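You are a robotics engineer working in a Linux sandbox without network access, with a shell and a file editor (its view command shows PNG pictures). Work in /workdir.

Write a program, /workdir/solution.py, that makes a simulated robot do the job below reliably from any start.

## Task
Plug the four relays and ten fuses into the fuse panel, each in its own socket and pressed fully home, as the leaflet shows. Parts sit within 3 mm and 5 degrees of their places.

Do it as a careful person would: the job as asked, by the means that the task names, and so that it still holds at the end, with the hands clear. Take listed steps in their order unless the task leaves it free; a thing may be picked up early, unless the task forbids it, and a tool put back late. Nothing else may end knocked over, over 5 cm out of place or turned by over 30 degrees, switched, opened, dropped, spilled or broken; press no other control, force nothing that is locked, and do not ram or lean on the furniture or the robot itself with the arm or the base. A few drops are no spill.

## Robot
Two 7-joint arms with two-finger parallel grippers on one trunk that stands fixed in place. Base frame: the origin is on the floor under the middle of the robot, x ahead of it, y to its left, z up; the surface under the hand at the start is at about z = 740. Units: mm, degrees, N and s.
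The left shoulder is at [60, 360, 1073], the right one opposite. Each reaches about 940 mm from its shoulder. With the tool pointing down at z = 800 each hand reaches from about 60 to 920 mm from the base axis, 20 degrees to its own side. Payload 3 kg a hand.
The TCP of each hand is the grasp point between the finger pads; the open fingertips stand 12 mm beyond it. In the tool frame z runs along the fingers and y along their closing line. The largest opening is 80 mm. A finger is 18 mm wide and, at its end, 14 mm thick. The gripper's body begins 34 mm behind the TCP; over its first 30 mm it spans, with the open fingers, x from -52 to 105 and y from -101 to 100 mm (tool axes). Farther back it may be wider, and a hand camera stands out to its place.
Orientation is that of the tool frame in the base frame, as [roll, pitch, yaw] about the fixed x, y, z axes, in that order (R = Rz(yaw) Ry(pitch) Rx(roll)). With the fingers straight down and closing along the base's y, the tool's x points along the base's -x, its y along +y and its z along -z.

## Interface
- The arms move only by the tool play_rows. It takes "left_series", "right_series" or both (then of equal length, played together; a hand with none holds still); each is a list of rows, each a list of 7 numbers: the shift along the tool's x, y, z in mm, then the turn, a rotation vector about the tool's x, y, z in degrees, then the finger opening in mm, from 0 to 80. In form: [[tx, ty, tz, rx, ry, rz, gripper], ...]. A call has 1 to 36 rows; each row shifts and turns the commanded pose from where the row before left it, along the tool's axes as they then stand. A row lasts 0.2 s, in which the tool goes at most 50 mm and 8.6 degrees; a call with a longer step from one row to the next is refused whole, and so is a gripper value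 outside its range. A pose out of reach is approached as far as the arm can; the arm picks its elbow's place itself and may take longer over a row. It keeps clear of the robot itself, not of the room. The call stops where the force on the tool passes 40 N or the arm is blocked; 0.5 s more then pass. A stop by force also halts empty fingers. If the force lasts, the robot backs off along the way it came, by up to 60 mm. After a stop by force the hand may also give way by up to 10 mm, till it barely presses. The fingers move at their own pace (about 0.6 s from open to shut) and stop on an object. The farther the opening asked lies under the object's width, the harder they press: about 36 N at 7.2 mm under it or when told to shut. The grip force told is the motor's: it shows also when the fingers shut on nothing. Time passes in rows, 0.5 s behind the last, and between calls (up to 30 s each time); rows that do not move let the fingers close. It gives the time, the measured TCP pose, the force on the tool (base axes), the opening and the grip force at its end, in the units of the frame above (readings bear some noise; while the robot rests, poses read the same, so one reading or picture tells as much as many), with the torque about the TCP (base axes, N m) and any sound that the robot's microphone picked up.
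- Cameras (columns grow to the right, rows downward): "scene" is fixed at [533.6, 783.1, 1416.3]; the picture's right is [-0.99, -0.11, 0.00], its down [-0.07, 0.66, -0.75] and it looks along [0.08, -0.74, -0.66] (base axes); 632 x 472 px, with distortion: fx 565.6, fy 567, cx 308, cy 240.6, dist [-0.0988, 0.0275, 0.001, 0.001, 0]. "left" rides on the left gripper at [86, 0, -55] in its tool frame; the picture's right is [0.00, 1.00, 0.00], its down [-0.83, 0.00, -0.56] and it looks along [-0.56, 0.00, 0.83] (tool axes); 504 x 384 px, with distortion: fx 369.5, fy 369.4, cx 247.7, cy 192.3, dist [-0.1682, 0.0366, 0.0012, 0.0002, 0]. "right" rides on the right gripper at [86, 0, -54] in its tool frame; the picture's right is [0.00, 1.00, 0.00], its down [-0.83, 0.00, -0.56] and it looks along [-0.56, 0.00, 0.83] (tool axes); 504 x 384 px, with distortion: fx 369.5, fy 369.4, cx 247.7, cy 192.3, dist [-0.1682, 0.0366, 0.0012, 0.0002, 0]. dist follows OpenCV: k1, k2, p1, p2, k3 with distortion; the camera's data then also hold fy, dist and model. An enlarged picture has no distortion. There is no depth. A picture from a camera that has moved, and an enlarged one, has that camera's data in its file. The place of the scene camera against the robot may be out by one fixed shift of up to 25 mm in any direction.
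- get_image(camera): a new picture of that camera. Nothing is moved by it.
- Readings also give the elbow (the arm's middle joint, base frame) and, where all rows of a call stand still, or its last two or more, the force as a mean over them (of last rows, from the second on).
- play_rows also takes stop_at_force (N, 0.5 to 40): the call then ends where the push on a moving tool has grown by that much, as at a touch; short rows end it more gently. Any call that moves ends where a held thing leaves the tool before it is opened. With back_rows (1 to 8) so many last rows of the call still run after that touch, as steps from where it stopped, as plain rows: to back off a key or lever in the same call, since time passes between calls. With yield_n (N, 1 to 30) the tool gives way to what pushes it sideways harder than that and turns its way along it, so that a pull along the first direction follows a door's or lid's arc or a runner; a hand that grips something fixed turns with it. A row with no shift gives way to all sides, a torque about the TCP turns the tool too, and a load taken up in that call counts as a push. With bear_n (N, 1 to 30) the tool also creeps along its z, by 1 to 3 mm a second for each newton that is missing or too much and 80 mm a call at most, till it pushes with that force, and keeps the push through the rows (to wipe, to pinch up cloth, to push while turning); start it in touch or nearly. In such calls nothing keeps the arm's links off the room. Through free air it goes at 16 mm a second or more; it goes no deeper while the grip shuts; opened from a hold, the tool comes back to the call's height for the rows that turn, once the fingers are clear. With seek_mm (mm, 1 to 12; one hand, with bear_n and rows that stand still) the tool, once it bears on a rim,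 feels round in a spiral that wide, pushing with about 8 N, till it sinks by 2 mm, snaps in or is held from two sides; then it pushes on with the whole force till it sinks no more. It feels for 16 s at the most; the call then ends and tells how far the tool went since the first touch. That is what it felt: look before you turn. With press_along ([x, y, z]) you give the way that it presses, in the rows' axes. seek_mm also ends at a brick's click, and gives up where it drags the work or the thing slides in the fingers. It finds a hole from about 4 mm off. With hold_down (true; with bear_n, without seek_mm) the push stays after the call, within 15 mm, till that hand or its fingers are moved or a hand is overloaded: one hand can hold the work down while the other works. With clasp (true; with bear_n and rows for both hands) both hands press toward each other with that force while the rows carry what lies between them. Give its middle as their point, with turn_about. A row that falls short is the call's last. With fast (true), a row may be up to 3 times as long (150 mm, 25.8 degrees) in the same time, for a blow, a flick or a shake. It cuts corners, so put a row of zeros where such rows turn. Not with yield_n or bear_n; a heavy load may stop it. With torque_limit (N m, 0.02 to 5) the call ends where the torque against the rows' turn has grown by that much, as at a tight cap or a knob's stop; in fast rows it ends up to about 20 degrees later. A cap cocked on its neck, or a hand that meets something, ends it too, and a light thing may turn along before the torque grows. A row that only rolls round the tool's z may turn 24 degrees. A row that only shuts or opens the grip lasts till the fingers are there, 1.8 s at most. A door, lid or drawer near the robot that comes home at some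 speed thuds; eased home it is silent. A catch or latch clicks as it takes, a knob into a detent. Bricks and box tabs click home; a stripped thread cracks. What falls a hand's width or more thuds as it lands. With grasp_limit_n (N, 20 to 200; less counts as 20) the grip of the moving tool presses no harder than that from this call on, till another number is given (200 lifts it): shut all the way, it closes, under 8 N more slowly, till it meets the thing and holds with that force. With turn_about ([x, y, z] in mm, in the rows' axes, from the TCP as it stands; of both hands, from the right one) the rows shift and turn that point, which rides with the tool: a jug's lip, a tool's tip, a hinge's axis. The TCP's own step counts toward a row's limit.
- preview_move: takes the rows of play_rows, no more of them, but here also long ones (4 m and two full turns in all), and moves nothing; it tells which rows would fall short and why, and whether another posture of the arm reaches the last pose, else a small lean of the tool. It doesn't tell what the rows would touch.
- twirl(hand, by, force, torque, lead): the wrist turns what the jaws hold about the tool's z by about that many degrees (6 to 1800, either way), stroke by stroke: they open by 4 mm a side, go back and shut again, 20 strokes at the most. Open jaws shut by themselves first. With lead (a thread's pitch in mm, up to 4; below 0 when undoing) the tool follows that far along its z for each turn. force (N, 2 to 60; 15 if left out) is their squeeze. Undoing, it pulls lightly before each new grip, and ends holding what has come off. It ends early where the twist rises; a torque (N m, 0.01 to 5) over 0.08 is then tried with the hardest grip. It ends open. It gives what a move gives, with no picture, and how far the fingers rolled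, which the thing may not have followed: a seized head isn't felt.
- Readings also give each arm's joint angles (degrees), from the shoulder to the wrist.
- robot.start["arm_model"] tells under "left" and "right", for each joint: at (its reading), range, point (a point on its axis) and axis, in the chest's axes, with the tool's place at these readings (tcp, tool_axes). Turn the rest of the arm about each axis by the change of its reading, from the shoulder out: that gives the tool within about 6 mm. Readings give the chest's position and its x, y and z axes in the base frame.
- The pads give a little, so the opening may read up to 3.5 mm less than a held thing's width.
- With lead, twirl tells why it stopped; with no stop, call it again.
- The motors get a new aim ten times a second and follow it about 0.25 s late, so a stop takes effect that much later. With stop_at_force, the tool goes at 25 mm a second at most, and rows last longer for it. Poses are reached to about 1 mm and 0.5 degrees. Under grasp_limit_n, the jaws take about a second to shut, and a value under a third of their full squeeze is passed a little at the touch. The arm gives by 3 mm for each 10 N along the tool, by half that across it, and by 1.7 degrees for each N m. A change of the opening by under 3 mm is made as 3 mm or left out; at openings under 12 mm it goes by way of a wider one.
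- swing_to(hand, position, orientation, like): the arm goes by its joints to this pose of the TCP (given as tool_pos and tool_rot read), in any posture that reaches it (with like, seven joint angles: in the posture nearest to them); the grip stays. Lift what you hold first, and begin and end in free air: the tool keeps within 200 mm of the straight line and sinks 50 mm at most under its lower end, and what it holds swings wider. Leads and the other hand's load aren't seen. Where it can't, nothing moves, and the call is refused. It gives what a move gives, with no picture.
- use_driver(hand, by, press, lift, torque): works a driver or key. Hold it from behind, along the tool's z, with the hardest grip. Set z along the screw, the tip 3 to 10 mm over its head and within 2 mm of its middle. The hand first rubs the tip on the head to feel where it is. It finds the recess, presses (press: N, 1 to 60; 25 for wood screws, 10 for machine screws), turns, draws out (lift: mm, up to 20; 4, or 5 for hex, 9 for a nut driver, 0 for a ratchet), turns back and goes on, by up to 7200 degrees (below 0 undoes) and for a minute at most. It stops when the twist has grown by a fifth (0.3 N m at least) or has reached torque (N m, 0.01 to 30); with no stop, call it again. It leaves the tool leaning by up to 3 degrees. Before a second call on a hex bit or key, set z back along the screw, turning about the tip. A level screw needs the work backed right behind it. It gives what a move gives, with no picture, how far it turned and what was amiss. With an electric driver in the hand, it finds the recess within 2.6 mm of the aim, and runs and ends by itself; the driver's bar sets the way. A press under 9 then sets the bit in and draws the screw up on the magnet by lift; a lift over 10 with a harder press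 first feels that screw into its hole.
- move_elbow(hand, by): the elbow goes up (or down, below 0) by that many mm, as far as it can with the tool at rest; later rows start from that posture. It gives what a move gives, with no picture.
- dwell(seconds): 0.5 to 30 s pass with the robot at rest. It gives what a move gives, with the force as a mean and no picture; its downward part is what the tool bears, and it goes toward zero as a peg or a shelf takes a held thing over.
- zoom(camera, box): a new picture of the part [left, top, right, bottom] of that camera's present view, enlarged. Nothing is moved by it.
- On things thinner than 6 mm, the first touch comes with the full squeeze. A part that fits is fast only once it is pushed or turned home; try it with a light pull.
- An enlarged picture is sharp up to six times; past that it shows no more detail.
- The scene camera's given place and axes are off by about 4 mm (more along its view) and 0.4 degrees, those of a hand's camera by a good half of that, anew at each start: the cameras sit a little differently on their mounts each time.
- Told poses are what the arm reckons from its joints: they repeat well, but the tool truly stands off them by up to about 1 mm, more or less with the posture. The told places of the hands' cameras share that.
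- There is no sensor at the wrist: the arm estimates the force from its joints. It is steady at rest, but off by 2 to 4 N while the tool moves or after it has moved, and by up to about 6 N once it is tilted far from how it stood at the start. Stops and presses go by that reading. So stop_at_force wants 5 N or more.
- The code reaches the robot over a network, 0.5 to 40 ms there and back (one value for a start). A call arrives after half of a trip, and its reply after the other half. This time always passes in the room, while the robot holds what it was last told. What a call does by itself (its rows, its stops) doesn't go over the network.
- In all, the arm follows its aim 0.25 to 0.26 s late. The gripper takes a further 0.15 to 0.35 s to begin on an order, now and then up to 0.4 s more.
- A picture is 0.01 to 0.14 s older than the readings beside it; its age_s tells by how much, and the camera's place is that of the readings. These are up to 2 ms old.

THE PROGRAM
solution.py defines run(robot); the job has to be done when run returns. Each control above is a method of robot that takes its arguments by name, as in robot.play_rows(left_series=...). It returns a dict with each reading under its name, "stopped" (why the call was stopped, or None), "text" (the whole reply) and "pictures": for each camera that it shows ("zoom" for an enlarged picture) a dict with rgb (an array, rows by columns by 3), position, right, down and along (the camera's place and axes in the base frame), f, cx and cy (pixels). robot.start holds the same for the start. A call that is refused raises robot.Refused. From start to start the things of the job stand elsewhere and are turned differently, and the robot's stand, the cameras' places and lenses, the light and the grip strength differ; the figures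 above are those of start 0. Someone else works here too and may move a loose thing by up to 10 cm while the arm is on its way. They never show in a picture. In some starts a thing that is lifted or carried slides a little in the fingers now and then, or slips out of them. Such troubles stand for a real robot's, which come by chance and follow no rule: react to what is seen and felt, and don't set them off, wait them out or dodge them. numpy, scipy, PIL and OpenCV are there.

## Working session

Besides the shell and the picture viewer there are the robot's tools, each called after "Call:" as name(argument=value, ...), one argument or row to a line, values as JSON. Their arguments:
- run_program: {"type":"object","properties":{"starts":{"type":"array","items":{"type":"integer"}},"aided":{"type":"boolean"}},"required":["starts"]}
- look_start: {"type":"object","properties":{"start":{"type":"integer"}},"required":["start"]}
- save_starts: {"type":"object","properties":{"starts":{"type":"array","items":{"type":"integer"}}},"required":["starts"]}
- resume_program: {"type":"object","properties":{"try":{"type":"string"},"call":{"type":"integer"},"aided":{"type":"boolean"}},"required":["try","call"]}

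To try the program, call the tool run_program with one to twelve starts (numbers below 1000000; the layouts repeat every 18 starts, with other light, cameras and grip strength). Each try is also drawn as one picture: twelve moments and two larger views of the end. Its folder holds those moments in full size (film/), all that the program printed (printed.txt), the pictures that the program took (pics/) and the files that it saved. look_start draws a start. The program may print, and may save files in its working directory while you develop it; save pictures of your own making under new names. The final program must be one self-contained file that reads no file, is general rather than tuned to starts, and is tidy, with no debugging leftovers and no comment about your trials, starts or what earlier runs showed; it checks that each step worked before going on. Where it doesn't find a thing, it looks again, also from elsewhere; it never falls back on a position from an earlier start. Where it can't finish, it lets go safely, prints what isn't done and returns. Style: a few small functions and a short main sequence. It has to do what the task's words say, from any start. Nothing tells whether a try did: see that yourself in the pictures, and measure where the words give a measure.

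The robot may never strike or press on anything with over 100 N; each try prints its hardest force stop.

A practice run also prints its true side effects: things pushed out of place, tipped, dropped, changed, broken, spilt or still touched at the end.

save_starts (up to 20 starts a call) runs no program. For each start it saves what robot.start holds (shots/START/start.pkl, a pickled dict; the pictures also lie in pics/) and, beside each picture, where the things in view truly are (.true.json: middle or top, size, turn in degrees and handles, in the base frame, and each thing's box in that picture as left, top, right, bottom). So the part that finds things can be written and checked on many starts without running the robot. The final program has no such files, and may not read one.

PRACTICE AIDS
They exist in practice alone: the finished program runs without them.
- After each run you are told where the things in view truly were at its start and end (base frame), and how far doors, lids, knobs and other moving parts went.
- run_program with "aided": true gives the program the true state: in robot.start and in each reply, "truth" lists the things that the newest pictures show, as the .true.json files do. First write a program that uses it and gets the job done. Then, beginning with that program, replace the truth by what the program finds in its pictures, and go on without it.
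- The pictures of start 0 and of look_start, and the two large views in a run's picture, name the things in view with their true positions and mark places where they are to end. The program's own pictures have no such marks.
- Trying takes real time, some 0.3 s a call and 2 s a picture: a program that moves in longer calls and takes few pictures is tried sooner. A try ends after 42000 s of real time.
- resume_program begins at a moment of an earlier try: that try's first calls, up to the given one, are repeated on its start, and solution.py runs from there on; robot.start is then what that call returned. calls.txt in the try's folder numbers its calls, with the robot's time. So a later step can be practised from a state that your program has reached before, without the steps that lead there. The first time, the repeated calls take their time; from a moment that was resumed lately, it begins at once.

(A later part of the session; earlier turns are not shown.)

View /workdir/tmp/v.png

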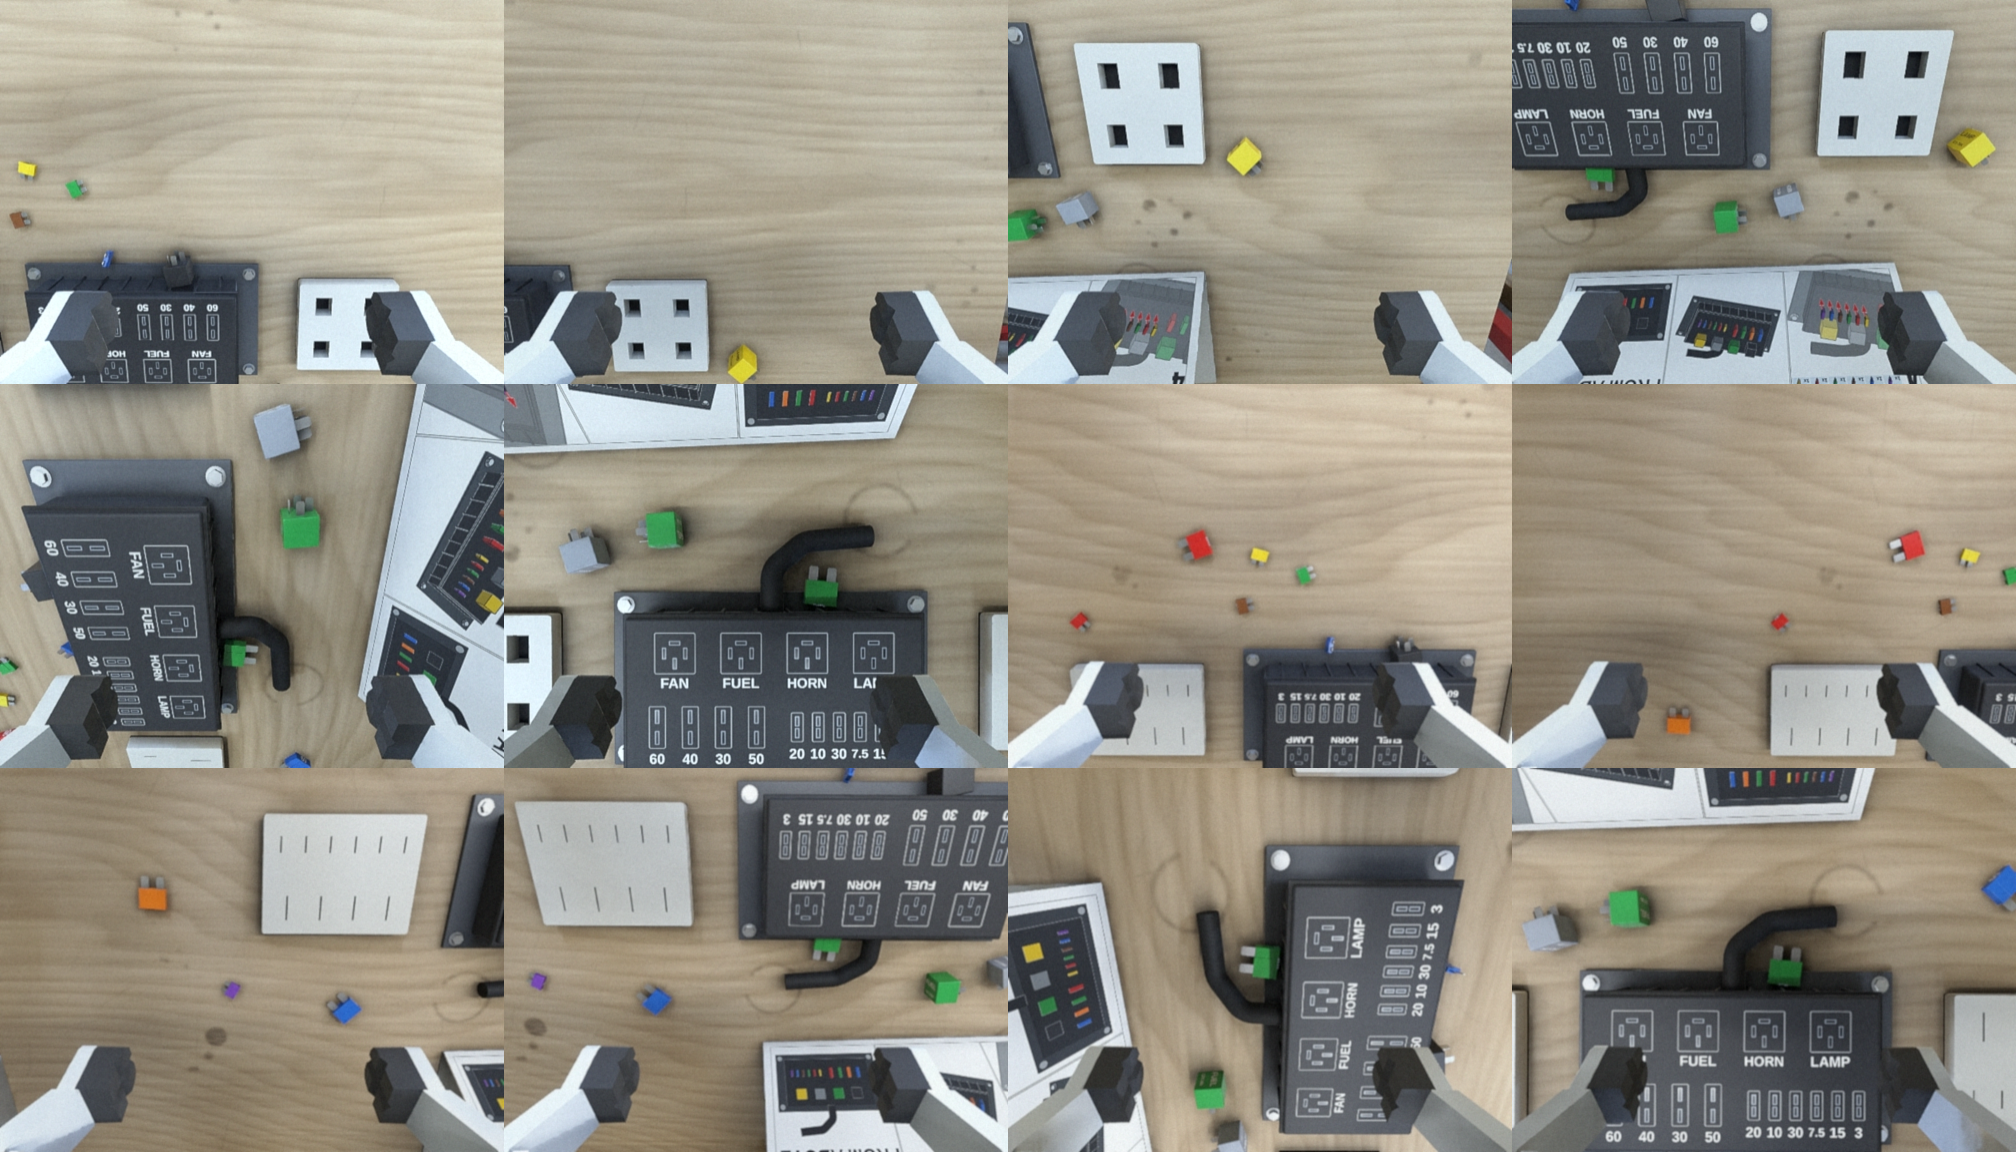

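View /workdir/tmp/v2.png

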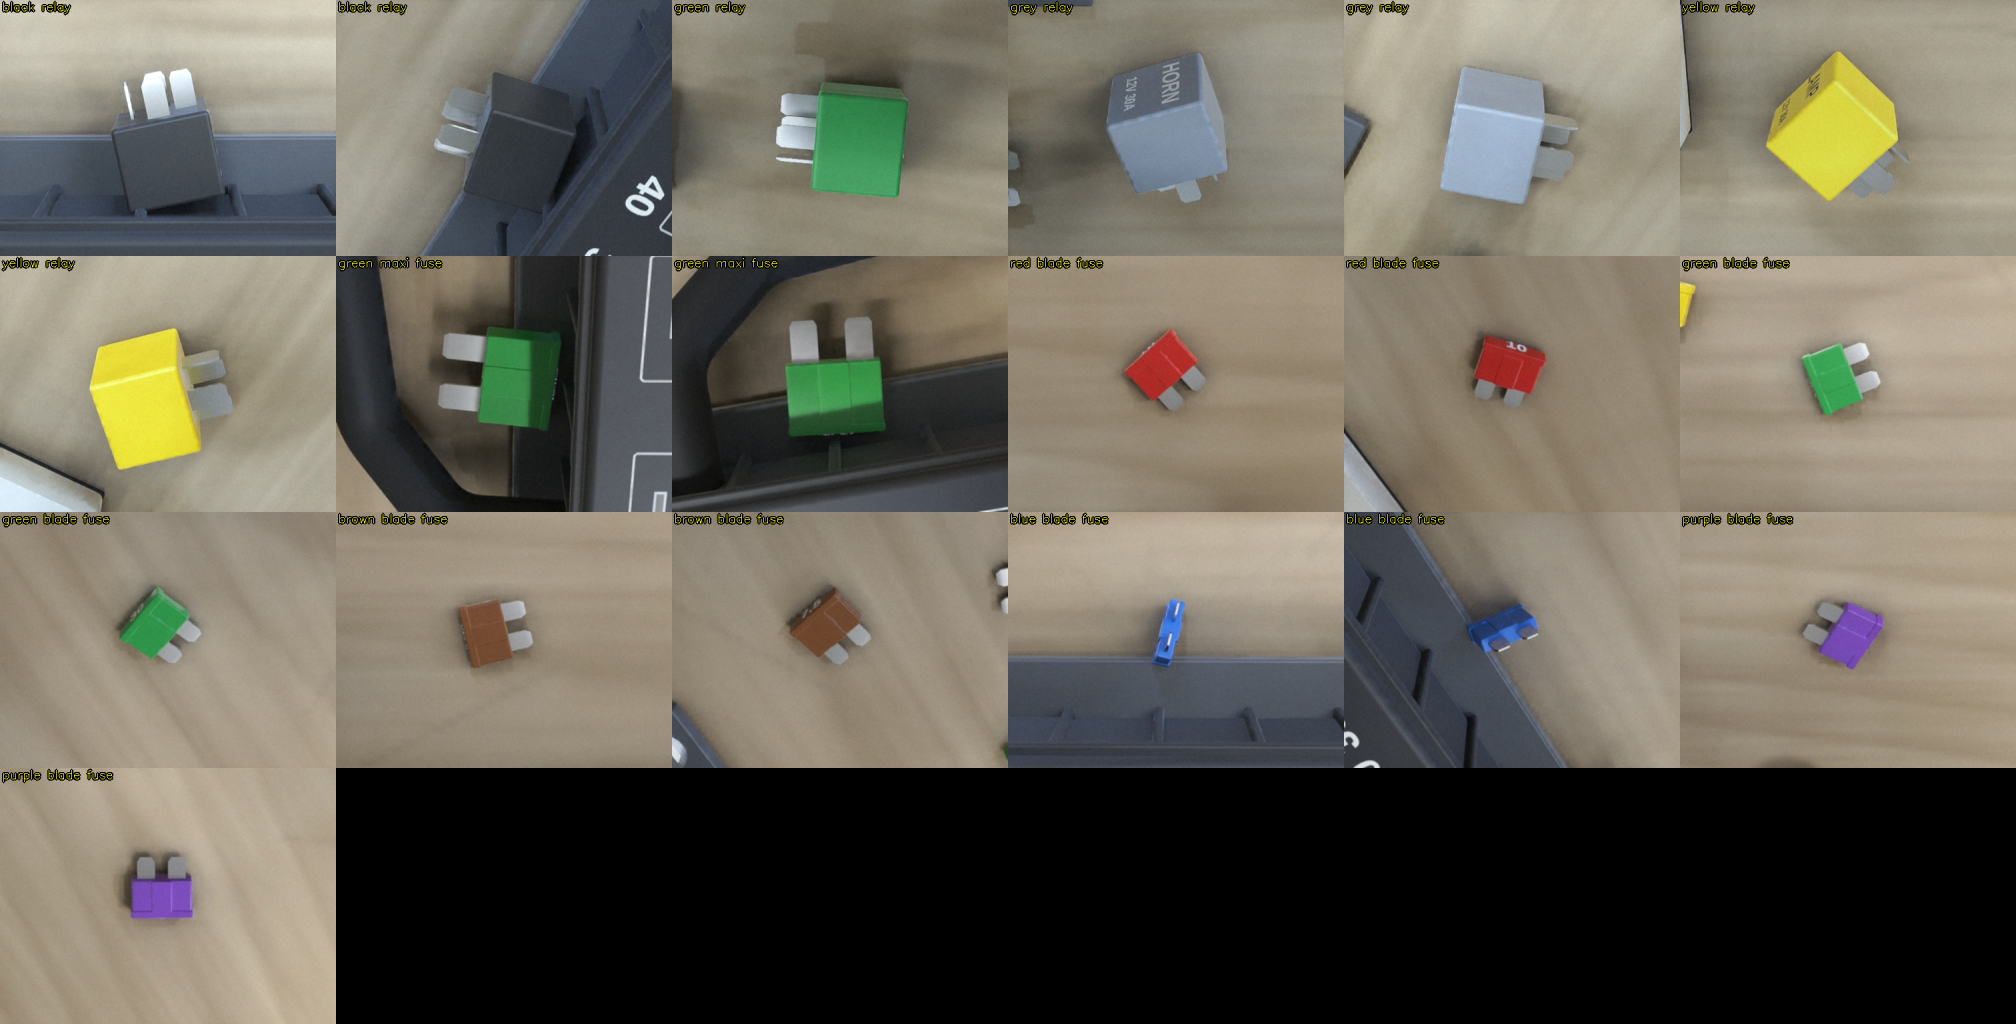

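```bash
cd /workdir && ls -la . src runs && wc -l src/*.py && cat src/a_geo.py src/b_things.py
```

```text
.:
total 76
drwxr-xr-x  8 agent agent  4096 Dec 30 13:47 .
drwxr-xr-x 22 root  root   4096 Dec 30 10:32 ..
-rw-r--r--  1 agent agent  1245 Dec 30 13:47 dev.py
-rw-r--r--  1 agent agent  2748 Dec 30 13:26 lib0.py
-rw-r--r--  1 agent agent   665 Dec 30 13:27 mont.py
drwxr-xr-x  2 agent agent  4096 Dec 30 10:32 pics
drwxr-xr-x  8 agent agent  4096 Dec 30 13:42 runs
drwxr-xr-x 28 agent agent  4096 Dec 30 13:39 shots
-rw-r--r--  1 agent agent 29994 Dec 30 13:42 solution.py
drwxr-xr-x  2 agent agent  4096 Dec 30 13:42 src
drwxr-xr-x  3 agent agent  4096 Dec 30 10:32 start0
drwxr-xr-x  2 agent agent  4096 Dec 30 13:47 tmp

runs:
total 32
drwxr-xr-x 8 agent agent 4096 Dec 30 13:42 .
drwxr-xr-x 8 agent agent 4096 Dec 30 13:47 ..
drwxr-xr-x 3 agent agent 4096 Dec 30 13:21 002_start1
drwxr-xr-x 4 agent agent 4096 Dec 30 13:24 003_start0
drwxr-xr-x 4 agent agent 4096 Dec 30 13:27 004_start0
drwxr-xr-x 4 agent agent 4096 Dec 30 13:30 005_start8
drwxr-xr-x 4 agent agent 4096 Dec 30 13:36 006_start8
drwxr-xr-x 4 agent agent 4096 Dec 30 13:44 008_start10

src:
total 48
drwxr-xr-x 2 agent agent 4096 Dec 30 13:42 .
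drwxr-xr-x 8 agent agent 4096 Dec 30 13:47 ..
-rw-r--r-- 1 agent agent 5262 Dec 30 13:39 a_geo.py
-rw-r--r-- 1 agent agent 5178 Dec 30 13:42 b_things.py
-rw-r--r-- 1 agent agent 9994 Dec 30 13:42 c_see.py
-rw-r--r-- 1 agent agent 6523 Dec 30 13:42 d_arm.py
-rw-r--r-- 1 agent agent 3037 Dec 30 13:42 x_collect.py
  131 src/a_geo.py
  110 src/b_things.py
  192 src/c_see.py
  124 src/d_arm.py
   57 src/x_collect.py
  614 total
import itertools
from collections import namedtuple

import cv2
import numpy as np
from numpy.linalg import inv, norm
from scipy.ndimage import gaussian_filter1d
from scipy.optimize import least_squares
from scipy.spatial.transform import Rotation

# ---------------------------------------------------------------- poses and boxes

UP = np.array([0.0, 0.0, 1.0])


def shift(x=0.0, y=0.0, z=0.0):
    pose = np.eye(4)
    pose[:3, 3] = x, y, z
    return pose


def turn(x=0.0, y=0.0, z=0.0):
    """A pose from a rotation vector in degrees."""
    pose = np.eye(4)
    pose[:3, :3] = Rotation.from_rotvec([x, y, z], degrees=True).as_matrix()
    return pose


def twist(six):
    return shift(*six[:3]) @ turn(*six[3:6])


def untwist(pose):
    return np.r_[pose[:3, 3], Rotation.from_matrix(pose[:3, :3]).as_rotvec(degrees=True)]


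def apply(pose, points):
    return np.asarray(points, float) @ pose[:3, :3].T + pose[:3, 3]


def unit(vectors):
    return vectors / (norm(vectors, axis=-1, keepdims=True) + 1e-9)


def hand_pose(position, yaw, lean):
    """Fingers down and camera toward the robot, then leant (camera up) and turned."""
    return shift(*position) @ turn(z=yaw) @ turn(y=lean + 180)


Box = namedtuple("Box", "pose half")


def box(x, y, z):
    """A box from its three (low, high) ranges."""
    low, high = np.array([x, y, z], float).T
    return Box(shift(*(low + high) / 2), (high - low) / 2)


def placed(pose, boxes):
    return [Box(pose @ b.pose, b.half) for b in boxes]


def gap(points, boxes):
    """The signed distance of each point from the nearest box."""
    least = np.full(points.shape[:-1], 1e3)
    for b in boxes:
        out = np.abs((points - b.pose[:3, 3]) @ b.pose[:3, :3]) - b.half
        least = np.minimum(least, norm(np.maximum(out, 0), axis=-1) + np.minimum(out.max(-1), 0))
    return least


def hidden(points, eye, boxes):
    """Which points have a box between them and the eye."""
    found = np.zeros(points.shape[:-1], bool)
    for b in boxes:
        start = (points - b.pose[:3, 3]) @ b.pose[:3, :3]
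        way = (eye - points) @ b.pose[:3, :3] + 1e-9
        one, two = (-b.half - start) / way, (b.half - start) / way
        enter, leave = np.minimum(one, two).max(-1), np.maximum(one, two).min(-1)
        found |= (enter < leave) & (leave > 0) & (enter < 1)
    return found


class Chain:
    """The kinematics of one arm, for many postures at once."""

    def __init__(self, start, hand):
        model, chest = start["arm_model"][hand], np.array(start["chest position"])
        self.at, self.axes = np.array(model["at"]), unit(np.array(model["axis"]))
        self.low, self.high = np.array(model["range"]).T
        self.points = np.array(model["point"]) + chest
        self.tool = shift(*(np.array(model["tcp"]) + chest))
        self.tool[:3, :3] = Rotation.from_matrix(np.array(model["tool_axes"]).T).as_matrix()
        self.crosses = np.cross(np.eye(3), self.axes[:, None])

    def forward(self, joints):
        """The joints' points and axes, and the tool's pose."""
        angles = np.radians(joints - self.at)[..., None, None]
        turns = np.eye(3) + np.sin(angles) * self.crosses + (1 - np.cos(angles)) * (self.crosses @ self.crosses)
        steps = np.tile(np.eye(4), (len(joints), 7, 1, 1))
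        steps[..., :3, :3] = turns
        steps[..., :3, 3] = self.points - (turns @ self.points[..., None])[..., 0]
        for k in range(1, 7):
            steps[:, k] = steps[:, k - 1] @ steps[:, k]
        points = (steps[..., :3, :3] @ self.points[..., None])[..., 0] + steps[..., :3, 3]
        return points, (steps[..., :3, :3] @ self.axes[..., None])[..., 0], steps[:, 6] @ self.tool

    def strain(self, joints):
        """Per joint: a cost that rises near its limits, and the slope of that cost."""
        room = np.stack([joints - self.low, self.high - joints])
        near = np.exp(-room / 12)
        off = (joints - [0, 0, 0, 100, 0, 70, 0]) / [150, 120, 90, 200, 120, 400, 600]
        slope = (near[1] - near[0]) / 3 + 2 * off / [150, 120, 90, 200, 120, 400, 600]
        return 4 * near.sum(0) + off ** 2, slope

    def solve(self, goals, seeds, rounds=45):
        """Postures that put the tool at the goals, and their cost (inf where there is none)."""
        joints = np.array(seeds, float)
        for left in range(rounds, -1, -1):
            points, axes, tools = self.forward(joints)
            askew = Rotation.from_matrix(goals[:, :3, :3] @ tools[:, :3, :3].transpose(0, 2, 1)).as_rotvec()
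            error = np.hstack([(goals[:, :3, 3] - tools[:, :3, 3]) / 300, askew])
            if left == 0:
                break
            rates = np.concatenate([np.cross(axes, tools[:, None, :3, 3] - points) / 300, axes], 2)
            back = rates @ inv(rates.transpose(0, 2, 1) @ rates + 1e-3 * np.eye(6))
            ease = -np.clip(10 * self.strain(joints)[1], -0.3, 0.3) * (left > 6)
            step = ease + (back @ (error - (ease[:, None] @ rates)[:, 0])[..., None])[..., 0]
            step /= np.maximum(1, np.abs(step).max(1, keepdims=True) / 0.5)
            joints = np.clip(joints + np.degrees(step), self.low + 3, self.high - 3)
        return joints, np.where(norm(error, axis=1) < 2e-3, self.strain(joints)[0].sum(1), np.inf)


# ---------------------------------------------------------------- the things of the job
# Panel frame: origin in the middle of its top, x toward the relay row, z up.
# Part frame: origin under the body, x across the pins, z from the pins to the head,
# so that a part which is home has the pose of its socket.

PANEL_HEIGHT = 50.0
PANEL_EDGE = -60.0
HOUSING = [box((-60, 60), (-115, 115), (-44, 0)), box((-63.5, 63.5), (-118.5, 118.5), (-44, -3))]
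PLATE = [box((-80, 80), (-145, 145), (-50, -44))]
BOLTS = [box((x - 7, x + 7), (y - 7, y + 7), (-44, -38.5)) for x in (-68, 68) for y in (-134, 134)]
TABLE = [box((-2000, 2000), (-2000, 2000), (-250, -50))]
CABLE_LINE = np.array([(60, 0, -26), (97, -1, -28), (113, -9, -32), (125, -28, -36), (130, -92, -40)], float)
LEAFLET = [Box(shift(69, 0, 131) @ turn(y=26.8), np.array([4.0, 210, 150])), box((0, 193), (-210, 210), (0, 4))]
HOLDERS = {"fuse holder": [box((-60, 60), (-80, 80), (0, 18))], "relay holder": [box((-60, 60), (-60, 60), (0, 18))]}


def tube(line, radius):
    pieces = []
    for a, b in zip(line, line[1:]):
        pose = shift(*(a + b) / 2)
        across = unit(np.cross(UP, b - a))
        pose[:3, :3] = np.c_[unit(b - a), across, np.cross(unit(b - a), across)]
        pieces.append(Box(pose, np.array([norm(b - a) / 2 + 1, radius, radius])))
    return pieces


CABLE = tube(CABLE_LINE, 9.5)


def edge_samples(b, rounding, spacing, trim):
    """Rows of: a point of a box's edge, the normals of its two faces, and its rounding."""
    rows, half = [], b.half - rounding
    for along, one, two in ((0, 1, 2), (1, 2, 0), (2, 0, 1)):
        reach = b.half[along] - trim
        steps = np.linspace(-reach, reach, int(2 * reach / spacing) + 2) if reach > 0.3 else []
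        for s1, s2, step in itertools.product((-1, 1), (-1, 1), steps):
            n1, n2 = s1 * np.eye(3)[one], s2 * np.eye(3)[two]
            rows.append(np.r_[b.pose[:3, 3] + (n1 + n2) * half + step * np.eye(3)[along], n1, n2, rounding])
    return np.array(rows)


class Shape:
    """A kind of part: the boxes of its body and pins, and sample points along their edges."""

    def __init__(self, body, pins, rounding, spacing, turns):
        self.body, self.pins, self.turns = body, pins, turns
        self.boxes = body + pins
        self.width, self.thickness = 2 * np.max([b.half for b in body], 0)[:2]
        self.height, self.pin = body[-1].pose[2, 3] + body[-1].half[2], 2 * pins[0].half[2]
        self.middle = np.array([0, 0, self.height / 2])
        self.radius = norm([self.width, self.thickness, self.height + self.pin]) / 2
        plastic = np.vstack([edge_samples(b, rounding, spacing, rounding + 0.5) for b in body])
        metal = np.vstack([edge_samples(b, 0, spacing * 0.6, 1.3) for b in pins])
        metal = metal[metal[:, 2] < -0.5]
        self.edges = np.vstack([plastic, metal])
        self.metal = np.arange(len(self.edges)) >= len(plastic)


def pin(x, y, wide, thick, long):
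    return box((x - wide / 2, x + wide / 2), (y - thick / 2, y + thick / 2), (-long, 0))


def fuse(width, thickness, height, pitch, blade, spacing):
    w, t = width / 2, thickness / 2
    body = [box((0.4 - w, w - 0.4), (0.4 - t, t - 0.4), (0, height - 2.2)), box((-w, w), (-t, t), (height - 2.2, height))]
    return Shape(body, [pin(x, 0, *blade) for x in (-pitch / 2, pitch / 2)], 0.3, spacing, (0, 180))


RELAY = Shape([box((-14, 14), (-14, 14), (0, 25))],
              [pin(8, 0, 0.8, 6.3, 11), pin(-8, 0, 6.3, 0.8, 11), pin(0, 8.4, 6.3, 0.8, 11), pin(0, -8.4, 6.3, 0.8, 11)],
              1.0, 2.2, (0,))
MAXI = fuse(29.2, 8.9, 21.6, 16.6, (8.0, 0.8, 12.7), 2.0)
BLADE = fuse(19.1, 5.5, 12.3, 9.3, (5.2, 0.65, 6.5), 1.3)

Part = namedtuple("Part", "name colour shape socket")


def row(kind, shape, colours, x, y, pitch):
    return [Part(f"{colour} {kind}", colour, shape, shift(x, y - k * pitch)) for k, colour in enumerate(colours.split())]


# The leaflet's steps 2, 3 and 4, each from left to right.
STEPS = [row("relay", RELAY, "black green grey yellow", 34, 78, 52),
         row("maxi fuse", MAXI, "blue orange green red", -24, 92, 26),
         row("blade fuse", BLADE, "yellow red green brown blue purple", -24, -18, 16.5)]
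PARTS = sum(STEPS, [])


def socket_frames():
    """Points along the white frames printed round the sockets, and the lines' directions."""
    points, ways = [], []
    for part, side in itertools.product(PARTS, (-1, 1)):
        x, y = part.shape.width / 2 + 1.8, part.shape.thickness / 2 + 1.8
        along_x = [(t, side * y, 0) for t in np.linspace(2 - x, x - 2, 9)]
        along_y = [(side * x, t, 0) for t in np.linspace(2 - y, y - 2, int(y / 2) + 2)]
        points += list(apply(part.socket, along_x + along_y))
        ways += [(1, 0, 0)] * len(along_x) + [(0, 1, 0)] * len(along_y)
    return np.array(points), np.array(ways, float)


PRINT, PRINT_WAYS = socket_frames()


def finger_boxes(opening):
    """The fingers as the hand's camera sees them, in the tool frame."""
    w = opening / 2
    return [box((-x, x), sorted((s * (w + a), s * (w + b))), z) for s in (-1, 1)
            for x, a, b, z in ((9.5, -0.5, 15, (-7, 12.5)), (11.5, 6, 29, (-40, -6)))]
```

```bash
cd /workdir && cat src/c_see.py src/d_arm.py src/x_collect.py dev.py
```

```text
# ---------------------------------------------------------------- pictures and model fitting

class View:
    """An undistorted picture of a hand's camera, with the poses of camera and tool."""

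    def __init__(self, picture, arm):
        self.rgb, self.f = picture["rgb"], picture["f"]
        self.centre = np.array([picture["cx"], picture["cy"]]) - 0.5
        self.told = camera_pose(picture)
        self.pose = self.told @ arm.mount
        self.tool = self.told @ inv(arm.lens)
        self.fingers = placed(self.tool, finger_boxes(arm.width))
        self.tone = cv2.GaussianBlur(np.log(self.rgb.astype(np.float32) + 25), (0, 0), 0.8)

    @property
    def eye(self):
        return self.pose[:3, 3]

    def project(self, points):
        local = (points - self.eye) @ self.pose[:3, :3]
        return self.centre + self.f * local[..., :2] / np.maximum(local[..., 2:], 1)

    def on_level(self, pixels, z):
        """Where the pixels' rays meet a level plane."""
        rays = ((pixels - self.centre) / self.f) @ self.pose[:3, :2].T + self.pose[:3, 2]
        return self.eye + rays * ((z - self.eye[2]) / np.minimum(rays[..., 2:], -1e-3))

    def scale(self, point):
        """Pixels for a millimetre at that point."""
        return self.f / max((point - self.eye) @ self.pose[:3, 2], 1)

    def inside(self, pixels, margin=3):
        return ((pixels > margin) & (pixels < np.array(self.rgb.shape[1::-1]) - 1 - margin)).all(-1)

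    def sees(self, points, blockers):
        return self.inside(self.project(points)) & ~hidden(points, self.eye, blockers + self.fingers)

    def normals(self, points, ways):
        along = unit(self.project(points + 0.1 * ways) - self.project(points))
        return along[:, ::-1] * [-1, 1]


def camera_pose(picture):
    pose = shift(*picture["position"])
    pose[:3, :3] = Rotation.from_matrix(np.c_[picture["right"], picture["down"], picture["along"]]).as_matrix()
    return pose


def sample(image, pixels):
    pixels = np.ascontiguousarray(pixels, np.float32)
    return cv2.remap(image, pixels, None, cv2.INTER_LINEAR, borderMode=cv2.BORDER_REPLICATE)


Match = namedtuple("Match", "view points normals pixels weights")


def match_lines(view, points, normals, reach, ridge):
    """Search across model lines for the picture's bright lines (ridge) or edges."""
    pixels, count = view.project(points), int(max(reach, 2) * 2) + 5
    steps = np.arange(-count, count + 1) * 0.5
    profile = sample(view.tone, pixels[:, None] + steps[:, None] * normals[:, None])
    if ridge:
        line = gaussian_filter1d(profile.mean(2), max(1.0, 0.5 * view.scale(points.mean(0))), axis=1)
        strength = line - np.percentile(line, 20, axis=1, keepdims=True)
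    else:
        strength = norm(gaussian_filter1d(profile, 1.0, axis=1, order=1), axis=2) * 4
    peaks = (strength[:, 1:-1] >= strength[:, :-2]) & (strength[:, 1:-1] > strength[:, 2:])
    appeal = peaks * np.sqrt(np.abs(strength[:, 1:-1])) * np.exp(-0.7 * (steps[1:-1] / max(reach, 2)) ** 2)
    rows, best = np.arange(len(points)), appeal.argmax(1) + 1
    before, top, after = (strength[rows, best + k] for k in (-1, 0, 1))
    found = steps[best] + np.clip(0.25 * (after - before) / (2 * top - before - after + 1e-6), -0.25, 0.25)
    weights = np.clip((top - 0.04) / 0.12, 0, 1) * peaks.any(1)
    return Match(view, points, normals, pixels + found[:, None] * normals, weights)


def misses(match, move=np.eye(4)):
    """How many pixels each matched model point lies off its line in the picture."""
    return ((match.pixels - match.view.project(apply(move, match.points))) * match.normals).sum(1)


def best_move(matches, pivot, slack, offset, tolerance):
    """The move about the pivot that best fits the matches; slack bounds offset plus move."""
    rows, errors, weights = [], [], []
    for m in matches:
        pull = np.stack([((m.view.project(m.points + 0.01 * e) - m.view.project(m.points)) * m.normals).sum(1)
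                         for e in np.eye(3)], 1) / 0.01
        unit_px = max(tolerance * m.view.scale(pivot), 0.4)
        rows.append(np.hstack([pull, np.radians(np.cross(m.points - pivot, pull))]) / unit_px)
        errors.append(misses(m) / unit_px)
        weights.append(m.weights)
    rows, errors, weights = np.vstack(rows), np.concatenate(errors), np.concatenate(weights)
    step, stiffness = np.zeros(6), 1 / np.square(slack)
    for _ in range(5):
        weighted = rows.T * weights / (1 + (errors - rows @ step) ** 2)
        step = np.linalg.solve(weighted @ rows + np.diag(stiffness), weighted @ errors - stiffness * offset)
    return shift(*pivot) @ twist(step) @ shift(*-pivot)


def fit(matcher, guess, pivot, reaches, slack):
    """Draw a pose to the picture's lines over ever shorter reaches (mm). Also gives the last matches."""
    pose, matches = guess, []
    for reach in reaches:
        matches = [m for m in matcher(pose, reach) if m]
        if not matches:
            break
        here = apply(pose, pivot)
        offset = np.r_[here - apply(guess, pivot), untwist(pose @ inv(guess))[3:]]
        pose = best_move(matches, here, np.array(slack, float), offset, reach / 4) @ pose
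    return pose, [m for m in matcher(pose, reaches[-1]) if m]


def agreement(matches, tolerance):
    """The share of the visible model points that have a line of the picture within so many mm."""
    hits = [m.weights * (np.abs(misses(m)) < max(1, tolerance * m.view.scale(m.points.mean(0)))) for m in matches]
    return np.concatenate(hits).mean() if hits else 0.0


def outline(shape, pose, view, blockers):
    """A part's visible edge points, their normals in the picture, and which are on its contour."""
    points = apply(pose, shape.edges[:, :3])
    one, two = shape.edges[:, 3:6] @ pose[:3, :3].T, shape.edges[:, 6:9] @ pose[:3, :3].T
    rays, ways = view.eye - points, np.cross(one, two)
    faces = ((one * rays).sum(1) > 0).astype(int) + ((two * rays).sum(1) > 0)
    out = unit(np.cross(ways, rays))
    out *= np.sign((out * (one + two)).sum(1))[:, None]
    points = points + shape.edges[:, 9:] * np.where(faces[:, None] == 1, out, unit(one + two))
    keep = (faces == 1) | (faces == 2) & ~shape.metal
    keep[keep] = view.sees(points[keep], blockers)
    keep[keep] = ~hidden(points[keep] + 0.3 * unit(one + two)[keep], view.eye, placed(pose, shape.boxes))
    normals = view.normals(points[keep], ways[keep])
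    normals *= np.sign(((view.project(points + out) - view.project(points))[keep] * normals).sum(1) + 1e-9)[:, None]
    return points[keep], normals, (faces == 1)[keep], shape.metal[keep]


def part_matcher(shape, views, blockers):
    def match(view, pose, reach):
        points, normals, contour, _ = outline(shape, pose, view, blockers)
        if contour.sum() >= 6:
            return match_lines(view, points[contour], normals[contour], reach * view.scale(pose[:3, 3]), False)
    return lambda pose, reach: [match(view, pose, reach) for view in views]


def panel_matcher(views, blockers):
    def match(view, pose, reach):
        points = apply(pose, PRINT)
        seen = view.sees(points + 0.5 * UP, blockers)
        if seen.sum() >= 12:
            normals = view.normals(points[seen], PRINT_WAYS[seen] @ pose[:3, :3].T)
            return match_lines(view, points[seen], normals, reach * view.scale(points[seen].mean(0)), True)
    return lambda pose, reach: [match(view, pose, reach) for view in views]


def find_panel(view, z):
    """The panel's pose by its print, and how well that fits."""
    corner = view.on_level(view.centre, z)[:2] - 330
    grid = np.dstack([*(corner[:, None, None] + np.mgrid[:660, :660]), np.full((660, 660), z)])
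    flat = sample(view.tone.mean(2), view.project(grid))
    lines = cv2.morphologyEx(flat, cv2.MORPH_TOPHAT, np.ones((5, 5))) * (flat < np.median(flat) + 0.5)
    lines = cv2.GaussianBlur(np.minimum(lines, 0.3), (0, 0), 1.5)
    tries = []
    for yaw in np.arange(-45, 46, 2.0):
        pattern = np.zeros((240, 240), np.float32)
        pattern[tuple(np.round(apply(turn(z=yaw), PRINT)[:, :2] + 120).astype(int).T)] = 1
        pattern = cv2.GaussianBlur(pattern, (0, 0), 1.5) - cv2.GaussianBlur(pattern, (0, 0), 4)
        _, score, _, spot = cv2.minMaxLoc(cv2.matchTemplate(lines, pattern, cv2.TM_CCORR))
        tries.append((score, shift(*(corner + spot[::-1] + 120), z) @ turn(z=yaw)))
    guess = max(tries, key=lambda t: t[0])[1]
    pose, matches = fit(panel_matcher([view], []), guess, np.zeros(3), (3, 3, 2, 2, 1.5, 1), (9, 9, 9, 0.3, 0.3, 5))
    return pose, agreement(matches, 0.5) * min(1, sum(len(m.points) for m in matches) / (0.7 * len(PRINT)))


def calibrate(views, panel):
    """The camera's true seat on its mount, and the panel's pose, from views of the panel."""
    fits = [fit(panel_matcher([v], []), panel, np.zeros(3), (4, 3, 2, 1.5, 1, 0.8), (9, 9, 9, 2, 2, 3))[1] for v in views]
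    matches = [found[0] for found in fits if agreement(found, 0.5) > 0.6]
    seen = [fit(panel_matcher([m.view], []), panel, np.zeros(3), (4, 3, 2, 1.5, 1, 0.8), (9, 9, 9, 2, 2, 3))[0]
            for m in matches]

    def residuals(six):
        mount, pose, errors = twist(six[:6]), panel @ twist(six[6:12]), []
        for m, was, play in zip(matches, seen, six[12:].reshape(-1, 6)):
            move = m.view.pose @ inv(m.view.told @ mount @ twist(play)) @ pose @ inv(was)
            errors.append(np.tanh(misses(m, move)) * m.weights)
        plays = six[12:].reshape(-1, 6) / [0.4, 0.4, 0.4, 0.06, 0.06, 0.06]
        return np.concatenate(errors + [six[:6] / [3, 3, 3, 0.3, 0.3, 0.3], six[9:11] / 0.1, plays.ravel()])

    rough = least_squares(lambda s: np.concatenate([untwist(inv(was) @ m.view.pose @ inv(m.view.told @ twist(s[:6]))
                          @ panel @ twist(s[6:])) for m, was in zip(matches, seen)] + [s[:6] / 5]), np.zeros(12)).x
    six = least_squares(residuals, np.r_[rough, np.zeros(6 * len(matches))], max_nfev=25).x
    return twist(six[:6]), panel @ twist(six[6:12]), len(matches)


# ---------------------------------------------------------------- the arms

class Trouble(Exception):
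    """A step did not work; the caller recovers and tries again."""


def ball_grid(xs, ys, zs, radius):
    return np.array([(*p, radius) for p in itertools.product(xs, ys, zs)], float)


# Balls (x, y, z, radius) that fill the gripper's body, its block, its camera and the wrist.
HAND = np.vstack([ball_grid((-9, 9), np.linspace(-91, 91, 11), (-45, -60, -85), 11),
                  ball_grid((-46, -34), (-12, 0, 12), (-51, -63, -75), 7),
                  ball_grid((89,), (-6, 6), (-65,), 18), ball_grid((45, 65), (0,), (-85,), 14),
                  ball_grid((0,), (0,), (-135, -170), 46), ball_grid((0,), (-75, 75), (-120,), 28)])
FINGER = np.vstack([ball_grid((-7, -2.4, 2.4, 7), (2, 7, 12.4), (9, 4, -3), 2), ball_grid((-5, 0, 5), (2, 7, 12.4), (10,), 2),
                    ball_grid((-5, 5), (13,), (-11,), 5), ball_grid((-5, 5), (20,), (-20, -30), 6.5)])
SEEDS = np.array([[a, 25, -a / 3, 110, b, 60, c] for a, b in ((10, 0), (60, 20), (50, -125), (10, 120))
                  for c in (-160, -50, 70)], float)
HOME = np.array([-28, -12, 0, 128, 0, 64, -28], float)


def finger_balls(opening):
    one = FINGER + [0, opening / 2, 0, 0]
    return np.vstack([one, one * [1, -1, 1, 1]])


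def room(tools, balls, boxes):
    """For each tool pose, the least distance of the balls that ride with it from the boxes."""
    points = balls[:, :3] @ tools[:, :3, :3].transpose(0, 2, 1) + tools[:, None, :3, 3]
    return (gap(points, boxes) - balls[:, 3]).min(1)


class Arm:
    """One arm with its gripper and camera. aim is the commanded pose, pose the measured one."""

    def __init__(self, robot, hand):
        self.robot, self.hand, self.chain = robot, hand, Chain(robot.start, hand)
        self.side = 1 if hand == "left" else -1
        self.read(robot.start)
        self.aim, self.opening = self.pose, 80.0
        self.optics = robot.start["pictures"][hand]
        self.lens, self.mount = inv(self.pose) @ camera_pose(self.optics), np.eye(4)

    def read(self, reply):
        self.pose = shift(*reply[self.hand + "_tool_pos"])
        self.pose[:3, :3] = Rotation.from_euler("xyz", reply[self.hand + "_tool_rot"], degrees=True).as_matrix()
        self.joints = np.array(reply[self.hand + "_joint angles"])
        self.force = np.array(reply[self.hand + "_contact_force"])
        self.width, self.stopped = reply[self.hand + "_grip_width"], reply["stopped"]
        self.reply = reply

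    def rows(self, start, goal, step):
        change = untwist(inv(start) @ goal)
        count = max(1, int(np.ceil(max(norm(change[:3]) / step, norm(change[3:]) / min(8, step)))))
        return [[*(turn(*change[3:] * k / count)[:3, :3].T @ change[:3] / count), *change[3:] / count, self.opening]
                for k in range(count)]

    def line(self, *goals, step=30.0, **options):
        """Straight moves through the goals; False where a force stopped them."""
        rows = sum((self.rows(a, b, step) for a, b in zip((self.aim,) + goals, goals)), [])
        way = unit(goals[-1][:3, 3] - ((self.aim,) + goals)[-2][:3, 3])
        self.aim = goals[-1]
        for first in range(0, len(rows), 36):
            series = np.array(rows[first:first + 36]).tolist()
            self.read(self.robot.play_rows(**{self.hand + "_series": series}, **options))
            if self.stopped:
                self.aim = shift(*way * ((self.pose[:3, 3] - self.aim[:3, 3]) @ way)) @ self.aim
                break
        off = untwist(inv(self.aim) @ self.pose)
        if norm(off[:3]) > 2.5 + 0.4 * norm(self.force) or norm(off[3:]) > 4:
            self.aim = self.pose
        return not self.stopped

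    def grip(self, opening):
        self.opening = float(np.clip(opening, 0, 80))
        self.line(self.aim)

    def swing(self, goal, joints):
        angles = Rotation.from_matrix(goal[:3, :3]).as_euler("xyz", degrees=True)
        self.read(self.robot.swing_to(hand=self.hand, position=goal[:3, 3].tolist(), orientation=angles.tolist(),
                                      like=joints.tolist()))
        self.aim = self.pose if self.stopped else goal
        if self.stopped:
            raise Trouble("the arm met something")

    def room(self, joints, boxes):
        """For each posture, the least distance of the arm's links and the open hand from the boxes."""
        points, _, tools = self.chain.forward(joints)
        links = np.stack([points[:, 3] + t * (points[:, 4] - points[:, 3]) for t in (0, 0.35, 0.7, 1)]
                         + [points[:, 6] - 110 * tools[:, :3, 2]], 1)
        arm = (gap(links, boxes) - [85, 70, 75, 90, 62]).min(1)
        return np.minimum(arm, room(tools, HAND, boxes))

    def postures(self, goals, boxes):
        """The easiest posture for each goal that keeps the arm off the boxes, and its cost."""
        seeds = np.vstack([SEEDS, self.joints])
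        joints, cost = self.chain.solve(np.repeat(goals, len(seeds), 0), np.tile(seeds, (len(goals), 1)))
        fine = np.isfinite(cost)
        if fine.any():
            cost[fine] += np.where(self.room(joints[fine], boxes) > 3, 0, np.inf)
        cost = (cost + np.abs(joints - self.joints).max(1) / 300).reshape(len(goals), -1)
        best = cost.argmin(1)
        return joints.reshape(len(goals), -1, 7)[np.arange(len(goals)), best], cost.min(1)

    def eye_on(self, point, distance, yaw, lean):
        """The tool pose that has the point in the middle of the picture."""
        tool = hand_pose((0, 0, 0), yaw, lean)
        return shift(*(point - apply(tool @ self.lens, [0, 0, distance]))) @ tool

    def look(self, point=None, span=None):
        """A picture: the whole view, or a span of so many mm round a point."""
        size = np.array(self.optics["rgb"].shape[1::-1], float)
        middle, half = size / 2, size / 2
        if point is not None:
            local = apply(inv(self.pose @ self.lens @ self.mount), point)
            flat = local[:2] / max(local[2], 1)
            bend = 1 + self.optics["dist"][0] * flat @ flat + self.optics["dist"][1] * (flat @ flat) ** 2
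            half = half * np.clip(self.optics["f"] * span / max(local[2], 1) / size[1], 1 / 6, 1)
            middle = np.clip(self.optics["f"] * flat * bend + [self.optics["cx"], self.optics["cy"]], half, size - half)
        frame = np.round(np.r_[middle - half, middle + half]).astype(int).tolist()
        return View(self.robot.zoom(camera=self.hand, box=frame)["pictures"]["zoom"], self)

import pickle, time
def run(robot):
    np.set_printoptions(precision=2,suppress=True,linewidth=200)
    truth={t['name']:t for t in robot.start['truth']} if 'truth' in robot.start else {}
    arms=[Arm(robot,'left'),Arm(robot,'right')]
    data={'survey':[],'close':[],'cal':[]}
    z=robot.zoom
    def zoom(**k):
        r=z(**k)
        for t in r.get('truth',[]): truth[t['name']]=t
        return r
    robot.zoom=zoom
    def keep(v):
        d=dict(v.__dict__); d.pop('tone'); d['fingers']=[tuple(b) for b in d['fingers']]; return d
    def home(a): a.swing(a.chain.forward(HOME[None])[2][0],HOME)
    def go(a,goals,boxes):
        q,c=a.postures(np.array(goals),boxes)
        k=np.argmin(c+np.arange(len(c))*.3)
        if not np.isfinite(c[k]): print('unreachable',goals[0][:3,3]); return False
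        try: a.swing(goals[k],q[k])
        except robot.Refused as e: print('refused',e); return False
        print('  swing',a.reply['time'],np.abs(q[k]-a.joints).max(),untwist(inv(goals[k])@a.pose))
        return True
    home(arms[1])
    a=arms[0]
    go(a,[a.eye_on(np.array([660,60,790.]),350,0,12)],[])
    v=a.look(); t=time.time(); panel,sc=find_panel(v,790); print('panel',untwist(panel),sc,time.time()-t)
    data['first']=keep(v)
    boxes=placed(panel,HOUSING+TABLE)+placed(panel@shift(170,0,-50),[Box(LEAFLET[0].pose,np.array([4.,400,150]))])
    for a in arms:
        views=[]
        for yaw,lean in ((0,25),(-60,10),(50,0)):
            p=apply(panel,[0,a.side*30,0])
            if go(a,[a.eye_on(p,230,yaw*a.side*f,lean-l) for f in (1,.6) for l in (0,15)],boxes): views.append(a.look(p,170))
        t=time.time(); a.mount,pp,n=calibrate(views,panel); print('cal',untwist(a.mount),untwist(pp),n,time.time()-t)
        data['cal'].append(([keep(v) for v in views],a.mount,pp)); panel=pp
        data['panel']=pp
        done={}
        for x,y,yaw,lean in ((-170,130,0,22),(-170,370,0,22),(100,370,0,15),(110,130,0,12),(90,40,-90,25),(90,20,-180,34)):
            p=apply(panel,[x,a.side*y,-50])
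            if go(a,[a.eye_on(p,380 if yaw==0 else 300,yaw*a.side,lean-l) for l in (0,10,20)],boxes):
                v=a.look(); data['survey'].append(keep(v))
        for name,t in list(truth.items()):
            if 'holder' in name or name=='leaflet': continue
            p=np.array(t['centre']); loc=apply(inv(panel),p)
            if np.sign(loc[1]+.01)!=a.side: continue
            if not ('relay' in name or (abs(loc[0])<140 and abs(loc[1])<175) or np.random.rand()<.25): continue
            vs=[]
            if loc[0]>50 and abs(loc[1])<130: opts=[[(-90*a.side,30),(-60*a.side,25),(-90*a.side,10)],[(-170*a.side,25),(-150*a.side,30),(-120*a.side,15)]]
            else: opts=[[(0,24),(0,12),(0,0)],[(-60*a.side,8),(-40*a.side,0),(40*a.side,0)]]
            for o in opts:
                if go(a,[a.eye_on(p,230,*yl) for yl in o],boxes): vs.append(keep(a.look(p,75)))
            data['close'].append((name,t,vs))
        home(a)
    data['truth']=truth
    pickle.dump(data,open('data.pkl','wb'))
import sys,pickle,glob,importlib,time
import numpy as np, cv2
src=''.join(open(f).read() for f in sorted(glob.glob('/workdir/src/[a-w]_*.py')))
open('/workdir/tmp/core.py','w').write(src); sys.path.insert(0,'/workdir/tmp')
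from core import *
np.set_printoptions(precision=2,suppress=True,linewidth=200)
def toview(d):
    v=View.__new__(View); v.__dict__.update(d); v.fingers=[Box(*b) for b in d['fingers']]
    v.tone=cv2.GaussianBlur(np.log(v.rgb.astype(np.float32) + 25), (0, 0), 0.8); return v
def grid(ims,nc,out='/workdir/tmp/v.png',size=(504,384)):
    ims=[cv2.resize(i,size,interpolation=cv2.INTER_AREA) for i in ims]
    while len(ims)%nc: ims.append(np.zeros_like(ims[0]))
    cv2.imwrite(out,np.vstack([np.hstack(ims[i:i+nc]) for i in range(0,len(ims),nc)])[:,:,::-1])
def label(im,t,y=16,s=.6):
    im=np.ascontiguousarray(im).copy(); cv2.putText(im,t,(3,y),0,s,(0,0,0),3); cv2.putText(im,t,(3,y),0,s,(255,255,0),1); return im
def overlay(v,shape,pose,blockers=[],im=None,col=(0,255,255)):
    im=v.rgb.copy() if im is None else im
    p,n,c,m=outline(shape,pose,v,blockers)[:4]
    for (x,y),cc in zip(v.project(p),c): cv2.circle(im,(int(x*16),int(y*16)),24 if cc else 12,col if cc else (255,0,255),-1,cv2.LINE_AA,4)
    return im
```

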